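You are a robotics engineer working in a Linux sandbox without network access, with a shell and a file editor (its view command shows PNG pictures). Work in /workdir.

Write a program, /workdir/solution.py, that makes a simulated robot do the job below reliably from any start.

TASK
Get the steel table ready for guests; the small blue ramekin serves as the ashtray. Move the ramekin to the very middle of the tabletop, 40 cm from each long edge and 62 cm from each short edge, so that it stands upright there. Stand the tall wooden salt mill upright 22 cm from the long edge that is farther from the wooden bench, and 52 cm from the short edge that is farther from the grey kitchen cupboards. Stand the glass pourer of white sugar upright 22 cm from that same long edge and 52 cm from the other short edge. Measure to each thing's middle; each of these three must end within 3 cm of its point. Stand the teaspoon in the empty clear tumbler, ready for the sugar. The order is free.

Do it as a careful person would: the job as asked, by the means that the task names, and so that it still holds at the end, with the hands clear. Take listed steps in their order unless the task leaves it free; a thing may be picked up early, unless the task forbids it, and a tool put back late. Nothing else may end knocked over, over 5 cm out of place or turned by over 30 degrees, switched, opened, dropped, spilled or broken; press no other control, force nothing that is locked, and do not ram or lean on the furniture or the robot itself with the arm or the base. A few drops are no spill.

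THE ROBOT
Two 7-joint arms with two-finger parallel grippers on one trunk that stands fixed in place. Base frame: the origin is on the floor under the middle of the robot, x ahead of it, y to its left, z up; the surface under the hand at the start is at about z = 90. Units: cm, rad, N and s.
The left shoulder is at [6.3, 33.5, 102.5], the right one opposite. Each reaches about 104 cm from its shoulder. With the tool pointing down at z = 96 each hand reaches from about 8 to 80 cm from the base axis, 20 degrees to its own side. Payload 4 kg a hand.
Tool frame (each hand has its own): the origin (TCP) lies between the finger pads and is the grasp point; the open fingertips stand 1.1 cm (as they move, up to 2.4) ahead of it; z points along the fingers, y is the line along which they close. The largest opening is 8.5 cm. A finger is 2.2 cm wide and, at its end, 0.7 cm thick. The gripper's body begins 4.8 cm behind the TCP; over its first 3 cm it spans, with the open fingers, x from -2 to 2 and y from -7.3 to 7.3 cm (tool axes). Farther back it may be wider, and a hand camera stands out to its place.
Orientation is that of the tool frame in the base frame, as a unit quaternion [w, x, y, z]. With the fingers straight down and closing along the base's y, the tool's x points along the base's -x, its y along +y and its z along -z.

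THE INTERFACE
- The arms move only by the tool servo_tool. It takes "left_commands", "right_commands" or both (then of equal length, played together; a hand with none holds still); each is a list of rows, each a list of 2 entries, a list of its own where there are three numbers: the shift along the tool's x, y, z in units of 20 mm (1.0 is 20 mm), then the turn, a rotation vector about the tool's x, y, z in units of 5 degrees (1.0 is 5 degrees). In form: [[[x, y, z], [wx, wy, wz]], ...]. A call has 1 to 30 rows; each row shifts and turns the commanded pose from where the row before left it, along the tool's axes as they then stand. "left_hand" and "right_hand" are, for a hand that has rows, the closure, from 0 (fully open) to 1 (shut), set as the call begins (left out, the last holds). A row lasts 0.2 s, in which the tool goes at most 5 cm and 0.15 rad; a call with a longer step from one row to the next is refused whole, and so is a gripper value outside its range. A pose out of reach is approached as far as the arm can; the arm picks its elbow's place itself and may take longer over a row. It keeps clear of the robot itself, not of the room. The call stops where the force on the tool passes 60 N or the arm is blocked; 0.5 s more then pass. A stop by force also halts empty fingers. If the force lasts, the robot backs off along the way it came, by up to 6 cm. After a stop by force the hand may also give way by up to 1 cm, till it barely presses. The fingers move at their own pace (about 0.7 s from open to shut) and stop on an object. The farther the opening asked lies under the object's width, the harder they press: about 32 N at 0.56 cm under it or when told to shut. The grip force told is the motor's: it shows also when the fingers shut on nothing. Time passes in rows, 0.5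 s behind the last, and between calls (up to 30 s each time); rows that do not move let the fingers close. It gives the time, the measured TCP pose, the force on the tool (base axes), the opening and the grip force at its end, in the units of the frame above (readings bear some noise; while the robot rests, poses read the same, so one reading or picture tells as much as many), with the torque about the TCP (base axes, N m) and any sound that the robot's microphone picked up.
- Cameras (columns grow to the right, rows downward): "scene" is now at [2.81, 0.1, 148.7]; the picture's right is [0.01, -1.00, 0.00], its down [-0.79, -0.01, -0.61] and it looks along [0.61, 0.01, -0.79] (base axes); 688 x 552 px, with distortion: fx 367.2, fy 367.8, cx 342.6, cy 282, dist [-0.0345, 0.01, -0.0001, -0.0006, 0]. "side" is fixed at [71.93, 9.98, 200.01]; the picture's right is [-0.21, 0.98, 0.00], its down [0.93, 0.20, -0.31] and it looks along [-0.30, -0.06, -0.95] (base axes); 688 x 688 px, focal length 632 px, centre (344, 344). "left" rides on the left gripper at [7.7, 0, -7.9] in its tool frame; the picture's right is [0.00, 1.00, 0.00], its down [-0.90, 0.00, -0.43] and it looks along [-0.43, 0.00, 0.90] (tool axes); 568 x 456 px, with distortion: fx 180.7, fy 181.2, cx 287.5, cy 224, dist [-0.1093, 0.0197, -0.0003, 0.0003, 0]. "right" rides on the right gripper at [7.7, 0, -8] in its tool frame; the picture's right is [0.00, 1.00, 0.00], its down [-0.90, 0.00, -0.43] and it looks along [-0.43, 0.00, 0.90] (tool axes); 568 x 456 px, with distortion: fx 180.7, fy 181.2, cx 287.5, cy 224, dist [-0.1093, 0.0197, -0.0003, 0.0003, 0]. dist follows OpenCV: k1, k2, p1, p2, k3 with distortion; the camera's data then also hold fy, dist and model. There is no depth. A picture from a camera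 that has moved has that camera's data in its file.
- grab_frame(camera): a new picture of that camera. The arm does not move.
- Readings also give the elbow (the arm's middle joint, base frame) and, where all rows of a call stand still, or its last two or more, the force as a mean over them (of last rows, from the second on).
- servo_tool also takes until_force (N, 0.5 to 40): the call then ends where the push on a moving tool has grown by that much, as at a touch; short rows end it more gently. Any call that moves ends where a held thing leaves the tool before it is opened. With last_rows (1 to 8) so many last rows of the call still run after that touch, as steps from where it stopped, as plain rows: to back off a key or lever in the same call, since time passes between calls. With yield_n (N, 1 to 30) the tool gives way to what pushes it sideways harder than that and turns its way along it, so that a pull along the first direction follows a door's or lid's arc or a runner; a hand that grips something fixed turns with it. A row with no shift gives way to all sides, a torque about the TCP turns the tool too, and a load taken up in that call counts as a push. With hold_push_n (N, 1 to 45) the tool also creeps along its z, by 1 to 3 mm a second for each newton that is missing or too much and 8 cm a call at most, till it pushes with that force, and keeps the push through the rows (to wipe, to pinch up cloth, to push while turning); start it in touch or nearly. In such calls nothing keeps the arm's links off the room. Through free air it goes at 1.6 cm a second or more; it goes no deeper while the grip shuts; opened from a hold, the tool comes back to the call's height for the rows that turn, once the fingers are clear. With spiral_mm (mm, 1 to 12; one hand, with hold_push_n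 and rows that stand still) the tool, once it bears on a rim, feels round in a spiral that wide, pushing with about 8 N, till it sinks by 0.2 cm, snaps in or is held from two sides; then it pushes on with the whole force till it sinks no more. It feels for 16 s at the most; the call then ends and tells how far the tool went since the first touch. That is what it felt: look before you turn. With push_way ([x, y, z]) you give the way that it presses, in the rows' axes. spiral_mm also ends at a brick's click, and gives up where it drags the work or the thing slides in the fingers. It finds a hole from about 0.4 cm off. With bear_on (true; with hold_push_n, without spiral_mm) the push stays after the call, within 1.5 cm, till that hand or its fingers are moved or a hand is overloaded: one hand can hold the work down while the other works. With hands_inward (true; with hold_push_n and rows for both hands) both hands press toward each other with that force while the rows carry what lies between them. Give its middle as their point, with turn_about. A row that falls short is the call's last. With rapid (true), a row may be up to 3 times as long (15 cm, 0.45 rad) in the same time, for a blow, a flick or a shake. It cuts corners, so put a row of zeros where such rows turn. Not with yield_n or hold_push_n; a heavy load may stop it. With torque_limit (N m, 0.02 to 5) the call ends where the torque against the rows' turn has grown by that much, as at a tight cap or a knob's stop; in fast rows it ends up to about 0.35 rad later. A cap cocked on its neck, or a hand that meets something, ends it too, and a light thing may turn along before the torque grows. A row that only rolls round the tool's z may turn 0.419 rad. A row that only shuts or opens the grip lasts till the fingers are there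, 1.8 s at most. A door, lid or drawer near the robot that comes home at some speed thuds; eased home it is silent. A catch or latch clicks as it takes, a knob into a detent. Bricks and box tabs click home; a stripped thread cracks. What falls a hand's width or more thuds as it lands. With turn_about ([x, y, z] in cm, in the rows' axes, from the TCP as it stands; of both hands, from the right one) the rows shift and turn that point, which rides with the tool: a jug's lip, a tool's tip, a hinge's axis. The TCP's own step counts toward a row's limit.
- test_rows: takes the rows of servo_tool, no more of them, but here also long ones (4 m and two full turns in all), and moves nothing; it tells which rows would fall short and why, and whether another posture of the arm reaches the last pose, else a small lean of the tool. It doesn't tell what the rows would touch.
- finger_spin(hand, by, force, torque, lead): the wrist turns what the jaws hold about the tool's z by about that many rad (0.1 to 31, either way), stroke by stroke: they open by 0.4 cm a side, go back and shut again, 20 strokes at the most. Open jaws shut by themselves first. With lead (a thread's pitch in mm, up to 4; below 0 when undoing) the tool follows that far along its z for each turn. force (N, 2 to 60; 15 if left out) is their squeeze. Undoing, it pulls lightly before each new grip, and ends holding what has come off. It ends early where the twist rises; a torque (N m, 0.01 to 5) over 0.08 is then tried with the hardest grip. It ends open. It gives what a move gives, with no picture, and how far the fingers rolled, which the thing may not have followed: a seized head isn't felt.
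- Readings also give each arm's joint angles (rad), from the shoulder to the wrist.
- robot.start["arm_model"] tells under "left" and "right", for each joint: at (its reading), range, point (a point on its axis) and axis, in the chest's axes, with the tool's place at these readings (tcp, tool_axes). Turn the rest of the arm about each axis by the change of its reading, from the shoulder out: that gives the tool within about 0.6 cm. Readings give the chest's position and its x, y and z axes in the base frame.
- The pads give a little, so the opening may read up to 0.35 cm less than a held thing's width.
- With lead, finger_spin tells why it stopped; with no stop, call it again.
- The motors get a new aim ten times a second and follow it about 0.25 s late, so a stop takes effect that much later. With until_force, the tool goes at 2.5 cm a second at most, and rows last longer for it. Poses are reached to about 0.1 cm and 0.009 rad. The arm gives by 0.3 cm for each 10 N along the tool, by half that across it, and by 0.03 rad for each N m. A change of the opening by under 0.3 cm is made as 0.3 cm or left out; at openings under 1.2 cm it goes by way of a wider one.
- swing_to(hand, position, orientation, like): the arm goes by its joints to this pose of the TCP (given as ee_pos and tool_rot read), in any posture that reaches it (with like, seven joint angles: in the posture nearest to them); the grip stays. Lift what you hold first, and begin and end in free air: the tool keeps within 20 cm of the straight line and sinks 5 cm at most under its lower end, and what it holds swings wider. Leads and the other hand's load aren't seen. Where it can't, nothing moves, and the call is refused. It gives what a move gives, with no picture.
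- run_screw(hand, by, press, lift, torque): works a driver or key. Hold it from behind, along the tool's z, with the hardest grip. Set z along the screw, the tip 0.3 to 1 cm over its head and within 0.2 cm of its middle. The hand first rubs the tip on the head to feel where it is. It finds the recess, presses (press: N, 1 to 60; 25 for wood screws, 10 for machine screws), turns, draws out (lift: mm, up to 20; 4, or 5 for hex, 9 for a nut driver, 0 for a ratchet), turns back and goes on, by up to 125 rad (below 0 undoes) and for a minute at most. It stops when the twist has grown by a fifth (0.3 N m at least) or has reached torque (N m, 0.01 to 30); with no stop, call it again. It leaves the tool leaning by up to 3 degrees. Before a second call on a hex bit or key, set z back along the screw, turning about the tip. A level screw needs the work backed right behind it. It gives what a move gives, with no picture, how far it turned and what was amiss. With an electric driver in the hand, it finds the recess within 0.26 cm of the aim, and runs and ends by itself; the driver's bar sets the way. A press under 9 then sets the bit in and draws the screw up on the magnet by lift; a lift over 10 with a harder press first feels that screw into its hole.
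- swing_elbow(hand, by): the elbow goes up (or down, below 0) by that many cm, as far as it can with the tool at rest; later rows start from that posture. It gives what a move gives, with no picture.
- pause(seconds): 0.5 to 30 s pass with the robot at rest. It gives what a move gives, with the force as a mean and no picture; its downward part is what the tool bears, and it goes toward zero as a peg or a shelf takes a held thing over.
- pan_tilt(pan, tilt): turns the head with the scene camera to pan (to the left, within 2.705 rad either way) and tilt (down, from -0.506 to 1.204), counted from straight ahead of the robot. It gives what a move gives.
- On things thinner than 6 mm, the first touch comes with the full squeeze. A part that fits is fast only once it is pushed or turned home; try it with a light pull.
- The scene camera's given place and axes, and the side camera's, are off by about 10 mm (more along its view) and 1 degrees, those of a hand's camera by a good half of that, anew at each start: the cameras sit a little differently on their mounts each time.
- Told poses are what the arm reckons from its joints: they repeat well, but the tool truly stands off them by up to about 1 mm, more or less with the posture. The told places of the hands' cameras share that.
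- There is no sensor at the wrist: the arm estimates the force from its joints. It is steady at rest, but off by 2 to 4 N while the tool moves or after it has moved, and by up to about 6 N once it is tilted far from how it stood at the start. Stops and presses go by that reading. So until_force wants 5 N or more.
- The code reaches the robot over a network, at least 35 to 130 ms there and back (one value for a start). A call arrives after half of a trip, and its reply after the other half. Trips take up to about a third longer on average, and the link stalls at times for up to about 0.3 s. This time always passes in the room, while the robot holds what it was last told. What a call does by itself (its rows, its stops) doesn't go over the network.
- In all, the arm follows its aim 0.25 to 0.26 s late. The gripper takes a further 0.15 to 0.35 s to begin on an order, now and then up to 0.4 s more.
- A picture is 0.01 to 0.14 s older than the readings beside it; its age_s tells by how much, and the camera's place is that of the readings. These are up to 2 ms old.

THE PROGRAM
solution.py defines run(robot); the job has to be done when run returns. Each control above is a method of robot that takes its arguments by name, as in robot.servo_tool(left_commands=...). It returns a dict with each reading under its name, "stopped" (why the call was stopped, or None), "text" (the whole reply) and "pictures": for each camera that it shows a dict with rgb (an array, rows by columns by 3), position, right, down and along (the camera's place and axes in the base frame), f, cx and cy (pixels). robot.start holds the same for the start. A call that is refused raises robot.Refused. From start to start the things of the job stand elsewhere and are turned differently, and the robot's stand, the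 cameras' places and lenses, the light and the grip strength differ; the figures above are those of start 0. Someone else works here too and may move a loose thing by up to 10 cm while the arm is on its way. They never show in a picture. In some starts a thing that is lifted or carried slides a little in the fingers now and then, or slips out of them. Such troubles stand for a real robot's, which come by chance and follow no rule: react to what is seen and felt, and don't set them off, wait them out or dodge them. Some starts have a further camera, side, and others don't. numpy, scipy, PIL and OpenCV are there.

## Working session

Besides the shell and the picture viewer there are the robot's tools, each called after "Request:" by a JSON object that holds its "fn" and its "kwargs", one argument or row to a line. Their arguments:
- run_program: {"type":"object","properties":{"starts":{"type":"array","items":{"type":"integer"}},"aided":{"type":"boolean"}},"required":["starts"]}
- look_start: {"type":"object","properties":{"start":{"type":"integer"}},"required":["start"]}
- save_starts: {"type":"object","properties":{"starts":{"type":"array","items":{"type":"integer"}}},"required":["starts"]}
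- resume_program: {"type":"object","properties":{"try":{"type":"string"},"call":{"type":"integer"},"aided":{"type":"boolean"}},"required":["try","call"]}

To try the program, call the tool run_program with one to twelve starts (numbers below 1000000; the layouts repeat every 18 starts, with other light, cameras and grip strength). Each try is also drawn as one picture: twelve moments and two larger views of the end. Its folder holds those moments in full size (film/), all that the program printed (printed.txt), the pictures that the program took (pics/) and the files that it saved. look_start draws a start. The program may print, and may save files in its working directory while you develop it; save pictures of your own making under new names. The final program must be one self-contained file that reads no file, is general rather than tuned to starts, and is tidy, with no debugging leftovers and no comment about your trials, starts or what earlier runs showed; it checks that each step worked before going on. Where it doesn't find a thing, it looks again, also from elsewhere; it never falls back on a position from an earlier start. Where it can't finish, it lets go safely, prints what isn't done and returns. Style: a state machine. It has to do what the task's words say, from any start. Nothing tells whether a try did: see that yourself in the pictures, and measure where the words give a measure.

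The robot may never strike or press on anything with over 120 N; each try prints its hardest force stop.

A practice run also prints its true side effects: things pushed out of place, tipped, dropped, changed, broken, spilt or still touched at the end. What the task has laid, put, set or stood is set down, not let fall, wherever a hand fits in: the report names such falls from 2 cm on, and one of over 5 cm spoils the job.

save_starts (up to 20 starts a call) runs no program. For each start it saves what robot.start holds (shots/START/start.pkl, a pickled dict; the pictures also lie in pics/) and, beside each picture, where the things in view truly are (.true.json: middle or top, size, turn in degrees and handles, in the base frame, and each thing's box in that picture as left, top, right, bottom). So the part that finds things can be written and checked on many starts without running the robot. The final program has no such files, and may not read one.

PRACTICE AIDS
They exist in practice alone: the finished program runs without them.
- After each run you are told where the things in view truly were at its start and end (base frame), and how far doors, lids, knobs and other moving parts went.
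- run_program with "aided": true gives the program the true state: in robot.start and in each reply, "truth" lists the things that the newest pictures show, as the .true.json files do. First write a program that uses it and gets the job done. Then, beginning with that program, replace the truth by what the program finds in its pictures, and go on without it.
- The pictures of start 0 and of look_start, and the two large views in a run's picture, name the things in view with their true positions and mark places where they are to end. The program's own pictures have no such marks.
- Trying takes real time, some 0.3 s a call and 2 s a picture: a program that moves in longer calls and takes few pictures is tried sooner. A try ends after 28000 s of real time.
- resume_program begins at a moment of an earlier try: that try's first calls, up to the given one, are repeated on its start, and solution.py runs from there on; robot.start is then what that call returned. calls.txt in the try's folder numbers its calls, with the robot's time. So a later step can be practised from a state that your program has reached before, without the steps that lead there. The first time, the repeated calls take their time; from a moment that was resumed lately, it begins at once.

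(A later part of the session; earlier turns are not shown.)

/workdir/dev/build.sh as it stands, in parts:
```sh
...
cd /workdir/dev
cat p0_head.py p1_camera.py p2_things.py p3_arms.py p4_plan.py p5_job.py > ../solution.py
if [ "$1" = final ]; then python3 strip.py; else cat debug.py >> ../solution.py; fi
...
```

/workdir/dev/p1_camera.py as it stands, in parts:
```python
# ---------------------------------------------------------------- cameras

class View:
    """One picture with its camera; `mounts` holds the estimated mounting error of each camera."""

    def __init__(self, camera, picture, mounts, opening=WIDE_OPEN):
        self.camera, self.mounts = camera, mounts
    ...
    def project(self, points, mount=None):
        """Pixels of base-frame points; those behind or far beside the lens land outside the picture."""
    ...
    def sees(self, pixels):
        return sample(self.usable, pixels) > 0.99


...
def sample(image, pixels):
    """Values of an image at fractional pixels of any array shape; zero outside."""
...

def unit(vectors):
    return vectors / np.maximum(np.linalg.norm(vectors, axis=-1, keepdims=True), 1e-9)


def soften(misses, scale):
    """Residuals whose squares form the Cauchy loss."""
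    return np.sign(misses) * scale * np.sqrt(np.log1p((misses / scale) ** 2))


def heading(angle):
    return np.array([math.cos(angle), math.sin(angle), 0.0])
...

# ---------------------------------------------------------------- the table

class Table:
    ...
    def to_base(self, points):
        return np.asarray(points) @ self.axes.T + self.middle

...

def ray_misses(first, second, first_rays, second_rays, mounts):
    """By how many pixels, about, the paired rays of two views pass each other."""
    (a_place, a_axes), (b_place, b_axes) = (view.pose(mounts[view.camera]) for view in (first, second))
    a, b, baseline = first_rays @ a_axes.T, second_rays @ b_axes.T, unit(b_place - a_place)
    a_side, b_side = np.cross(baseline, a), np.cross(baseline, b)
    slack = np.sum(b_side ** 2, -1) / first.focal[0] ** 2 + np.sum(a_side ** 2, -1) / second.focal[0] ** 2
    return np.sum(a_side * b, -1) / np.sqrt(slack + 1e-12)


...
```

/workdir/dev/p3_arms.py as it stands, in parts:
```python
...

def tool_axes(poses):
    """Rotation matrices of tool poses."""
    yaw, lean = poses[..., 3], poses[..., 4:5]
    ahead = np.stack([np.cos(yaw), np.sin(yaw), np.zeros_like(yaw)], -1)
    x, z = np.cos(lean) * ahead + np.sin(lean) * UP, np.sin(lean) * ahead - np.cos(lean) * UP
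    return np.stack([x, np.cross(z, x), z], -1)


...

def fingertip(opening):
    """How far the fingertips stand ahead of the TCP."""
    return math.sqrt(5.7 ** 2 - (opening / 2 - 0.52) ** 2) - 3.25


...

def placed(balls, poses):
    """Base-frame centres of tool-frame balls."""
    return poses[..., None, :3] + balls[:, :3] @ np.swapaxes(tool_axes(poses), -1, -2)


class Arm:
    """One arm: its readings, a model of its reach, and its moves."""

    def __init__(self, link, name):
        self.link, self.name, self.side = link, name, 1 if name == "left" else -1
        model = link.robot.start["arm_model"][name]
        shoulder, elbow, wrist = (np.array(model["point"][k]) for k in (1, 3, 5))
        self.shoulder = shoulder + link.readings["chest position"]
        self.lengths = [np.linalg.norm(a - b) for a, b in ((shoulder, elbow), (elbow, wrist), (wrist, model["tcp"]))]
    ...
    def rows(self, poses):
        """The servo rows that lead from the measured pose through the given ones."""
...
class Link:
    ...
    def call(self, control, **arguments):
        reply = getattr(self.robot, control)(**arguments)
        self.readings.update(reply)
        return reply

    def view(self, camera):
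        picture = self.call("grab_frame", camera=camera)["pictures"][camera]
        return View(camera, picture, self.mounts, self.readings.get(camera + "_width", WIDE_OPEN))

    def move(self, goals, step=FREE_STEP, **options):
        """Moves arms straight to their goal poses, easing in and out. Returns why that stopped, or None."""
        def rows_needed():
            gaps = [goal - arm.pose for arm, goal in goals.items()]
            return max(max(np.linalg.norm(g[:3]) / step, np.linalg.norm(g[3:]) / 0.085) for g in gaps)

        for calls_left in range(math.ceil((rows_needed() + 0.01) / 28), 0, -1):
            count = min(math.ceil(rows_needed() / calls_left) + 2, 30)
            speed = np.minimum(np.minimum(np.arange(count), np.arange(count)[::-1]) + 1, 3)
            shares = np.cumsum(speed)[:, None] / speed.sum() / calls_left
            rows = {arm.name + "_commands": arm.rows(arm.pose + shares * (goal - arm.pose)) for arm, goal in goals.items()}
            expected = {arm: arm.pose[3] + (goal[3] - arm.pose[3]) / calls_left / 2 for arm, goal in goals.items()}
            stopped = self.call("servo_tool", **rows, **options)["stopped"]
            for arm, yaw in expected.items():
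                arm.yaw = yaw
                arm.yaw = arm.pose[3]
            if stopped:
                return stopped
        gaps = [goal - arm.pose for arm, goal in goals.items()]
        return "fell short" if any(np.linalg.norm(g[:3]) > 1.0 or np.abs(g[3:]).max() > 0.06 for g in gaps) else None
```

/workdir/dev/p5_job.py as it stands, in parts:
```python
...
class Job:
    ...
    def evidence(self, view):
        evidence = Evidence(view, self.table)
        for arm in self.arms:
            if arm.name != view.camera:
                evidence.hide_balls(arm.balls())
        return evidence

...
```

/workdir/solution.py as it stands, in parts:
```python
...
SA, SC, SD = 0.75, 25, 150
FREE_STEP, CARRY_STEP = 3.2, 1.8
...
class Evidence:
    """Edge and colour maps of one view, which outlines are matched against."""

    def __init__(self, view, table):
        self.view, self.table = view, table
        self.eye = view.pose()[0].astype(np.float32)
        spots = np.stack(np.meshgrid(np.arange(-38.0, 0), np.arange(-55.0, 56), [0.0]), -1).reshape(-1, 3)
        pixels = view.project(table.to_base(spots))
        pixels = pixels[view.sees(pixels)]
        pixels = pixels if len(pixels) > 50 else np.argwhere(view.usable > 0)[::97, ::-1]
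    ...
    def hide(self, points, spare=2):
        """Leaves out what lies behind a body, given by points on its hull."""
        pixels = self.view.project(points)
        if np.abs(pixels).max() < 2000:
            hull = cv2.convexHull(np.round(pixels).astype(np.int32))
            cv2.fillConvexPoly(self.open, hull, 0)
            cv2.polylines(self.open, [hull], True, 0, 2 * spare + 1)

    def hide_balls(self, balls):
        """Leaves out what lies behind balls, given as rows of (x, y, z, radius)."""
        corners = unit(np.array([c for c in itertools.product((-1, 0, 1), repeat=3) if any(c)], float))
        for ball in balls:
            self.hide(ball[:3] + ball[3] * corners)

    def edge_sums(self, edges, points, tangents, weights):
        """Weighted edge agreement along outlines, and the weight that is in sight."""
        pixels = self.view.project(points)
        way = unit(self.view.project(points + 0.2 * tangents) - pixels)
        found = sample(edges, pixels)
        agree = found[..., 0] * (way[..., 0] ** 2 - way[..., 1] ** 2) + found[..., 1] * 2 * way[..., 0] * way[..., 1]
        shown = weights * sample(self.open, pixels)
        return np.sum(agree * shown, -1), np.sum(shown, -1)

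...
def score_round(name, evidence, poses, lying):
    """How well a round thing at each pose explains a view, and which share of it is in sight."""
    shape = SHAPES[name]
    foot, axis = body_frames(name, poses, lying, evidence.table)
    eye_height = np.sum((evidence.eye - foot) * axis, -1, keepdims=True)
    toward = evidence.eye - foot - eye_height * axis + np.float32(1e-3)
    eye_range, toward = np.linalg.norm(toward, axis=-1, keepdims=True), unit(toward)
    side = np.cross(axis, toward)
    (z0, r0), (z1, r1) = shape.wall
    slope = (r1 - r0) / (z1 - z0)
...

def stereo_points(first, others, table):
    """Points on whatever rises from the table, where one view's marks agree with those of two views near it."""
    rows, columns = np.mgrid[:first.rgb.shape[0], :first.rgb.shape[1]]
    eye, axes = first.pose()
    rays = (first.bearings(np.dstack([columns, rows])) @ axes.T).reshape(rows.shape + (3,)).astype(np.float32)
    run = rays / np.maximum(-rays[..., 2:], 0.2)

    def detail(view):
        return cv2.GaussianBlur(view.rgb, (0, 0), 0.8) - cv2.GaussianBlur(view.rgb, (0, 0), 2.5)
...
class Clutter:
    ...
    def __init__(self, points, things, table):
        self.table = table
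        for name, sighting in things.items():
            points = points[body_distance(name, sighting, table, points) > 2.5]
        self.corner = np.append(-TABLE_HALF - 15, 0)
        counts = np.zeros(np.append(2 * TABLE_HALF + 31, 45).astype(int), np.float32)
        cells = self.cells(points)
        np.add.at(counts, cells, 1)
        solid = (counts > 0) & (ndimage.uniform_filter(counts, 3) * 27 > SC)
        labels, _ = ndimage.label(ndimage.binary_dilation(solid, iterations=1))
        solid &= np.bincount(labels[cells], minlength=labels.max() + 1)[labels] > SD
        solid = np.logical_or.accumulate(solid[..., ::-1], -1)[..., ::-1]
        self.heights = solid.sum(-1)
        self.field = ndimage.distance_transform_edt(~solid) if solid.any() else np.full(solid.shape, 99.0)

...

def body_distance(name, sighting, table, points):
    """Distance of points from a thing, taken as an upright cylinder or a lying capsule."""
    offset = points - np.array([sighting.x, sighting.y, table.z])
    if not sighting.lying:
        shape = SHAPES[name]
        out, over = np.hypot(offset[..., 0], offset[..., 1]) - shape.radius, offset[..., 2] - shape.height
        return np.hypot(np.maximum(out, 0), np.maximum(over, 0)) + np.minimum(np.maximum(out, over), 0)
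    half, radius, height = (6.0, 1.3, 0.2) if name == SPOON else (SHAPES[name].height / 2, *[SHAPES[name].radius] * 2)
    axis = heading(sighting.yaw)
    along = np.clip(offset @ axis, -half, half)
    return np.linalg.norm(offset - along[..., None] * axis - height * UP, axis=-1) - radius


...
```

View /tmp/a.png

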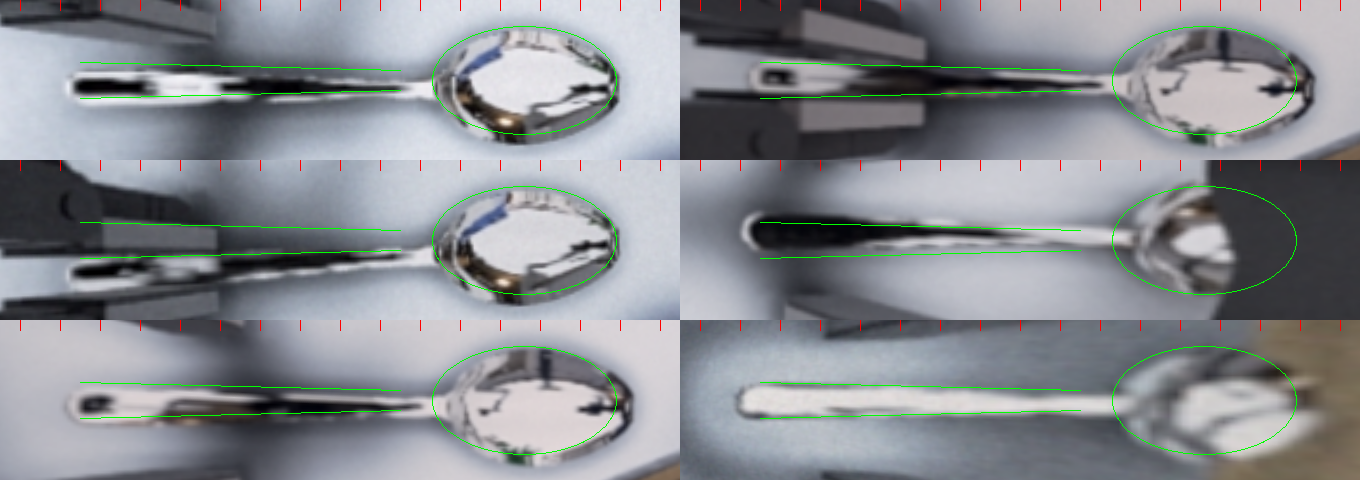

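```bash
cd /workdir/dev && mkdir -p old && cp p*.py old/ && cat > p0_head.py <<'E'
"""Lays the steel table: ramekin, salt mill and sugar pourer to their points, the teaspoon into the tumbler.

The robot stands at the long edge that is farther from the bench, with the cupboards to its right.
Lengths are in cm and angles in rad. A pose is (x, y, z, yaw, pitch) of a frame whose x axis heads toward yaw and
rises by pitch. For a hand that axis points to its camera's side, so its pitch leans the fingers from straight down
toward that heading. For a thing it runs from the foot to the top, or from the spoon's handle to its bowl.
"""
import itertools
import math
from dataclasses import dataclass
from enum import Enum, auto

import cv2
import numpy as np
from scipy import ndimage
from scipy.optimize import least_squares
from scipy.spatial.transform import Rotation

MILL, RAMEKIN, POURER, TUMBLER, SPOON = "salt mill", "ramekin", "sugar pourer", "tumbler", "teaspoon"
TABLE_HALF = np.array([40.0, 62.0])
GOALS = {RAMEKIN: (0.0, 0.0), MILL: (22 - 40.0, 62 - 52.0), POURER: (22 - 40.0, 52 - 62.0)}  # from the table's middle
SURFACE_Z = 90.0
WIDE_OPEN = 8.5
UP = np.array([0.0, 0.0, 1.0])


E
python3 - <<'E'
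s=open('p1_camera.py').read()
a=s.index('def unit(vectors)'); b=s.index('# ---------------------------------------------------------------- the table')
geo='''# ---------------------------------------------------------------- geometry

def unit(vectors):
    return vectors / np.maximum(np.linalg.norm(vectors, axis=-1, keepdims=True), 1e-9)


def heading(angle):
    return np.stack([np.cos(angle), np.sin(angle), np.zeros_like(angle)], -1)


def wrap(angle):
    return (angle + math.pi) % (2 * math.pi) - math.pi


def full_circle(count):
    return np.linspace(0, 2 * math.pi, count, endpoint=False)


def grid_of(*axes):
    """Every combination of the given values, as rows."""
    return np.stack(np.meshgrid(*axes, indexing="ij"), -1).reshape(-1, len(axes))


def axes_of(poses):
    """Rotation matrices of poses."""
    ahead, pitch = heading(poses[..., 3]), poses[..., 4:5]
    x, z = np.cos(pitch) * ahead + np.sin(pitch) * UP, np.sin(pitch) * ahead - np.cos(pitch) * UP
    return np.stack([x, np.cross(z, x), z], -1)


def placed(points, poses):
    """Base-frame places of points that are given in the frames of poses."""
    return poses[..., None, :3] + points[:, :3] @ np.swapaxes(axes_of(poses), -1, -2)


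def shifted(pose, offset):
    return np.concatenate([pose[:3] + offset, pose[3:]])


def backed_off(pose, distance):
    return shifted(pose, -distance * axes_of(pose)[:, 2])


'''
s=s[:a]+s[b:]
s=s.replace('''def ray_misses(first''','''def soften(misses, scale):
    """Residuals whose squares form the Cauchy loss."""
    return np.sign(misses) * scale * np.sqrt(np.log1p((misses / scale) ** 2))


def ray_misses(first''')
s=s.replace('''# ---------------------------------------------------------------- cameras

''','''# ---------------------------------------------------------------- cameras

MOUNT_SPREAD = np.array([0.7, 0.7, 1.2, 0.014, 0.014, 0.014])


''')
open('p1_camera.py','w').write(geo+s)
E
cat > p2_things.py <<'E'


# ---------------------------------------------------------------- the things

@dataclass(frozen=True)
class Shape:
    """A thing's size, and its outline as (height, radius) pairs from its foot up."""
    height: float
    radius: float
    wall: tuple
    rims: tuple = ()
    seams: tuple = ()
    head: tuple = ()
    wall_weight: float = 1.0
    least_score: float = 0.5


SHAPES = {
    MILL: Shape(18.0, 2.8, wall=((0.3, 2.6), (12.5, 2.3)), seams=((0.3, 2.6),), head=(15.3, 2.35), least_score=0.45),
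    RAMEKIN: Shape(4.6, 4.5, wall=((0.2, 4.2), (4.4, 4.5)), rims=((4.6, 4.4), (4.6, 4.15)), seams=((0.0, 4.1),)),
    POURER: Shape(13.5, 3.4, wall=((0.3, 3.25), (10.5, 2.9)), rims=((12.85, 2.7),), seams=((11.7, 2.75), (0.7, 3.2)),
                  least_score=0.52),
    TUMBLER: Shape(9.2, 4.0, wall=((0.3, 3.35), (9.2, 4.05)), rims=((9.25, 3.8),), seams=((0.2, 3.3),),
                   wall_weight=0.3),
    SPOON: Shape(14.0, 0.9, wall=((0.0, 0.5), (11.5, 1.4)), rims=((14.0, 0.6),), least_score=0.44),
}
SPOON_BOWL = (4.6, 2.35, 1.4)  # its middle along the spoon, half its length, half its width
SPOON_ARCH = ((-7, -1, 2, 7), (0.3, -0.3, -0.1, -0.3))
TUMBLER_BOTTOM = 1.1


@dataclass(frozen=True)
class Sighting:
    """The pose of a thing's middle, and how well a picture showed it there."""
    pose: np.ndarray
    score: float = 0.0

    @property
    def xy(self):
        return self.pose[:2]

    @property
    def lying(self):
        return abs(self.pose[4]) < 0.7


def best_of(sightings):
    return max(sightings, key=lambda sighting: sighting.score, default=Sighting(np.zeros(5)))


def resting_poses(name, spots, yaws, table, lying=False):
    """The poses of a thing that stands or lies on the table, at each spot with each heading."""
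    shape = SHAPES[name]
    height, pitch = (shape.radius - 0.2, 0.0) if lying or name == SPOON else (shape.height / 2, math.pi / 2)
    rest = grid_of([table.z + height], yaws, [pitch])
    return np.hstack([np.repeat(np.reshape(spots, (-1, 2)), len(rest), 0), np.tile(rest, (np.size(spots) // 2, 1))])


def spoon_in_tumbler(tumbler, table, yaws, slants, tip_outs, tip_asides):
    """Poses of the spoon with its tip on the tumbler's bottom, that far off the middle, slanting from upright."""
    yaw, slant, out, aside = grid_of(yaws, slants, tip_outs, tip_asides).T
    tips = (np.append(tumbler.xy, table.z + TUMBLER_BOTTOM)
            + out[:, None] * heading(yaw) + aside[:, None] * heading(yaw + math.pi / 2))
    poses = np.column_stack([tips, yaw, slant - math.pi / 2])
    poses[:, :3] -= SHAPES[SPOON].height / 2 * axes_of(poses)[..., 0]
    return poses


def hull_points(name, pose):
    shape = SHAPES[name]
    circles = shape.wall + shape.rims + (((shape.head[0] + 1, shape.head[1]),) if shape.head else ())
    return placed(np.array([(z - shape.height / 2, r * math.cos(turn), r * math.sin(turn))
                            for z, r in circles for turn in full_circle(16)]), pose)


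def body_distance(name, pose, points):
    """The distance of points from a thing, taken as a cylinder."""
    shape, local = SHAPES[name], (points - pose[:3]) @ axes_of(pose)
    out, over = np.hypot(local[..., 1], local[..., 2]) - shape.radius, np.abs(local[..., 0]) - shape.height / 2
    return np.hypot(np.maximum(out, 0), np.maximum(over, 0)) + np.minimum(np.maximum(out, over), 0)


class Evidence:
    """Edge and colour maps of one view, which outlines are matched against."""

    def __init__(self, view, table):
        self.view = view
        self.eye = view.pose()[0].astype(np.float32)
        pixels = view.project(table.to_base(grid_of(np.arange(-38.0, 0), np.arange(-55.0, 56), [0.0])))
        pixels = pixels[view.sees(pixels)]
        pixels = pixels if len(pixels) > 50 else np.argwhere(view.usable > 0)[::97, ::-1]

        smooth = cv2.GaussianBlur(view.rgb, (0, 0), 0.7)
        detail = smooth - cv2.GaussianBlur(view.rgb, (0, 0), 4)
        dx, dy = (cv2.Scharr(detail, -1, *order) / 32 for order in ((1, 0), (0, 1)))
        xx, yy, xy = (cv2.GaussianBlur((a * b).mean(-1), (0, 0), 0.7) for a, b in ((dx, dx), (dy, dy), (dx, dy)))
        energy = xx + yy
        floor = 6 * np.percentile(sample(energy, pixels), 40) + 4
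        self.edges = np.dstack([yy - xx, -2 * xy]) / (energy + floor)[..., None].astype(np.float32)
        self.faint = np.dstack([yy - xx, -2 * xy]) / (energy + 0.2 * floor)[..., None].astype(np.float32)
        self.busy = cv2.GaussianBlur(energy / (energy + 60), (0, 0), 1.5)
        self.grey = smooth.mean(-1)
        self.grain = float(math.sqrt(floor))

        logs = np.log(smooth + 12)
        red, green, blue = np.moveaxis(logs - np.median(sample(logs, pixels), 0), -1, 0)
        self.blue = np.clip((blue - red - 0.12) / 0.2, 0, 1)
        self.wood = np.clip((red - blue - 0.2) / 0.15, 0, 1) * np.clip((red - green - 0.06) / 0.06, 0, 1)
        leaf = np.clip((green - np.maximum(red, blue) - 0.1) / 0.1, 0, 1)
        self.coloured = np.maximum.reduce([self.blue, self.wood, leaf])
        self.open = view.usable.copy()

    def hide(self, points):
        """Leaves out what lies behind a body, given by points on its hull."""
        pixels = self.view.project(points)
        if np.abs(pixels).max() < 2000:
            hull = cv2.convexHull(np.round(pixels).astype(np.int32))
            cv2.fillConvexPoly(self.open, hull, 0)
            cv2.polylines(self.open, [hull], True, 0, 5)

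    def hide_balls(self, balls):
        """Leaves out what lies behind balls, given as rows of (x, y, z, radius)."""
        corners = unit(grid_of(*[(-1.0, 0.0, 1.0)] * 3))
        for ball in balls:
            self.hide(ball[:3] + ball[3] * corners)

    def edge_sums(self, edges, points, tangents, weights):
        """Weighted edge agreement along outlines, and the weight that is in sight."""
        pixels = self.view.project(points)
        way = unit(self.view.project(points + 0.2 * tangents) - pixels)
        found = sample(edges, pixels)
        agree = found[..., 0] * (way[..., 0] ** 2 - way[..., 1] ** 2) + found[..., 1] * 2 * way[..., 0] * way[..., 1]
        shown = weights * sample(self.open, pixels)
        return np.sum(agree * shown, -1), np.sum(shown, -1)

    def mean(self, image, points):
        pixels = self.view.project(points)
        shown = sample(self.open, pixels)
        return np.sum(sample(image, pixels) * shown, -1) / (np.sum(shown, -1) + 0.5)


def score_round(name, evidence, poses):
    """How well a round thing at each pose explains a view, and which share of it is in sight."""
    shape = SHAPES[name]
    axis = axes_of(poses)[:, None, :, 0].astype(np.float32)
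    foot = poses[:, None, :3].astype(np.float32) - axis * np.float32(shape.height / 2)
    eye_height = np.sum((evidence.eye - foot) * axis, -1, keepdims=True)
    toward = evidence.eye - foot - eye_height * axis + np.float32(1e-3)
    eye_range, toward = np.linalg.norm(toward, axis=-1, keepdims=True), unit(toward)
    side = np.cross(axis, toward)
    (z0, r0), (z1, r1) = shape.wall
    slope = (r1 - r0) / (z1 - z0)
    grazing = (r0 + slope * (eye_height - z0)) / eye_range
    parts = []

    steps = np.linspace(0.06, 0.94, int(z1 - z0) + 2, dtype=np.float32)[:, None]
    heights, radii = z0 + steps * (z1 - z0), r0 + steps * (r1 - r0)
    cosine = np.clip(grazing, -1, 1)
    slant = eye_range / np.hypot(eye_range, eye_height - z1 / 2)
    for sign in (-1, 1):
        radial = cosine * toward + sign * np.sqrt(1 - cosine ** 2) * side
        points = foot + heights * axis + radii * radial
        weight = shape.wall_weight * slant * (np.abs(grazing) < 0.9) * np.ones_like(steps)
        parts.append((points, np.broadcast_to(axis + slope * radial, points.shape), weight))

    turn = full_circle(24).astype(np.float32)[:, None]
    radial, tangent = np.cos(turn) * toward + np.sin(turn) * side, np.cos(turn) * side - np.sin(turn) * toward
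    facing = np.cos(turn) > np.maximum(grazing, 0) + 0.1
    for z, r in shape.rims:
        parts.append((foot + z * axis + r * radial, tangent, (facing | (eye_height > z)) * np.float32(r / 3)))
    for z, r in shape.seams:
        parts.append((foot + z * axis + r * radial, tangent, facing * np.float32(shape.wall_weight * r / 4)))
    skin = [foot + heights * axis + radii * (math.cos(a) * toward + math.sin(a) * side) for a in (-0.6, 0, 0.6)]
    if shape.head:
        z, r = shape.head
        over = np.cross(unit(evidence.eye - foot - z * axis), side)
        radial, tangent = np.cos(turn) * over + np.sin(turn) * side, np.cos(turn) * side - np.sin(turn) * over
        parts.append((foot + z * axis + r * radial, tangent,
                      (np.sum(radial * axis, -1, keepdims=True) > -0.25) * np.float32(r / 3)))
        skin.append(foot + z * axis + 0.7 * r * radial)

    points, tangents, weights = (np.concatenate(column, 1) for column in zip(*parts))
    agree, shown = evidence.edge_sums(evidence.edges, points, tangents, weights[..., 0])
    score, skin = agree / (shown + 1), np.concatenate(skin, 1)
    if name == MILL:
        score *= evidence.mean(evidence.wood, skin)
    elif name == RAMEKIN:
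        score *= np.where(grazing[:, 0, 0] < 0.6, 0.4 + 0.6 * evidence.mean(evidence.blue, skin), 1.0)
    else:
        z, r = shape.rims[0]
        score *= 1 - evidence.mean(evidence.coloured, skin)
        score *= np.clip(0.3 + 1.5 * evidence.mean(evidence.busy, foot + z * axis + r * radial), 0, 1)
    return score, shown / np.maximum(weights.sum((1, 2)), 1e-3)


def score_spoon(evidence, poses):
    """The same for the spoon: a glittering oval bowl with a thin streak of a handle behind it."""
    def points(along, across):
        return placed(np.column_stack([along, across, np.interp(along, *SPOON_ARCH)]), poses).astype(np.float32)

    turn, (middle, length, width) = full_circle(20), SPOON_BOWL
    rim, around = (points(middle + (length + out) * np.cos(turn), (width + out) * np.sin(turn)) for out in (0, 1.6))
    agree, shown = evidence.edge_sums(evidence.edges, rim, unit(np.roll(rim, -1, 1) - np.roll(rim, 1, 1)), 1.0)
    bowl = np.maximum(agree / (shown + 1), 0) * np.clip(0.2 + 2 * evidence.mean(evidence.busy, rim), 0, 1)

    along, width = np.linspace(-6.5, 1.5, 17), np.linspace(0.45, 0.25, 17)
    spine = points(along, 0 * width)
    way = unit(np.gradient(spine, axis=1))
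    agree, handle_shown = sum(np.array(evidence.edge_sums(evidence.faint, points(along, k * width), way, 1.0))
                              for k in (-1, 1))
    flanks = np.maximum(*(evidence.mean(evidence.grey, points(along, k * (width + 0.3))) for k in (-1, 1)))
    ridge = np.maximum(evidence.mean(evidence.grey, spine) - flanks, 0)
    handle = 0.6 * np.maximum(agree / (handle_shown + 1), 0) + 0.4 * ridge / (ridge + 2 * evidence.grain)

    alone = 1 - evidence.mean(evidence.busy, around)
    plain = 1 - evidence.mean(evidence.coloured, np.concatenate([rim, spine], 1))
    share = np.minimum(shown / len(turn), 0.3 + handle_shown / (2 * len(along)))
    return np.sqrt(bowl * (handle + 0.02)) * alone * plain, share


def score_poses(name, evidence, poses):
    """The score of each pose; it fades where little of the thing would be in sight."""
    scores = [np.zeros(0)]
    for start in range(0, len(poses), 2000):
        some = poses[start:start + 2000]
        score, share = score_spoon(evidence, some) if name == SPOON else score_round(name, evidence, some)
        scores.append(score * np.clip((share - 0.25) / 0.4, 0, 1))
    return np.concatenate(scores)


def best_pose(name, evidence, poses):
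    scores = score_poses(name, evidence, poses)
    return Sighting(poses[scores.argmax()], float(scores.max()))


def refine(name, evidence, pose, step=0.4):
    """Climbs from a pose on the table to the best one near it."""
    best = Sighting(pose)
    moves = grid_of((0, -1, 1), (0, -1, 1), [0], (0, -0.15, 0.15) if best.lying else [0], [0])
    for _ in range(30):
        last, best = best, best_pose(name, evidence, best.pose + step * moves)
        if best.score <= last.score + 1e-6:
            step /= 2
        if step < 0.04:
            break
    return best


def search(name, evidence, spots, table, lying=False):
    """The best sighting of a thing whose middle, or the spoon's bowl, is near one of the spots."""
    lying = lying or name == SPOON
    if lying:
        probes = resting_poses(name, spots, [0.0], table, lying)[:, None, :3] + 1.2 * heading(full_circle(8))
        spots = spots[evidence.mean(evidence.wood if name == MILL else evidence.busy, probes) > 0.12]
    poses = resting_poses(name, spots, full_circle(36 if lying else 1), table, lying)
    if name == SPOON:
        poses[:, :3] -= SPOON_BOWL[0] * heading(poses[:, 3])
    scores, found = score_poses(name, evidence, poses), []
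    while len(found) < 6 and scores.max(initial=0) > 0.1:
        pose = poses[scores.argmax()]
        found.append(refine(name, evidence, pose, 0.3))
        near = np.linalg.norm(poses[:, :2] - pose[:2], axis=1) < 1.5
        scores[near & (np.abs(wrap(poses[:, 3] - pose[3])) < 0.4)] = 0
    return best_of(found)


E
python3 - <<'E'
s=open('old/p2_things.py').read()
a=s.index('def stereo_points'); b=s.index('def body_distance')
t=s[a:b].rstrip()+'\n'
t=t.replace('> SA)','> 0.75)').replace('> SC)','> 25)').replace('> SD','> 150').replace('body_distance(name, sighting, table, points)','body_distance(name, sighting.pose, points)')
open('p2_things.py','a').write(t)

s=open('p3_arms.py').read()
a=s.index('def tool_axes'); b=s.index('def fingertip')
s=s[:a]+'''FREE_STEP, CARRY_STEP = 3.2, 1.8  # cm in a servo row


'''+s[b:]
a=s.index('def placed'); b=s.index('class Arm')
s=s[:a]+s[b:]
s=s.replace('tool_axes(','axes_of(')
a=s.index('            rows = {arm.name + "_commands"'); b=s.index('            if stopped:')
s=s[:a]+'''            rows = {arm.name + "_commands": arm.rows(arm.pose + shares * (goal - arm.pose))
                    for arm, goal in goals.items()}
            stopped = self.call("servo_tool", **rows, **options)["stopped"]
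            for arm in goals:
                arm.yaw = arm.pose[3]
'''+s[b:]
open('p3_arms.py','w').write(s)
E
```

```text
(no output)
```

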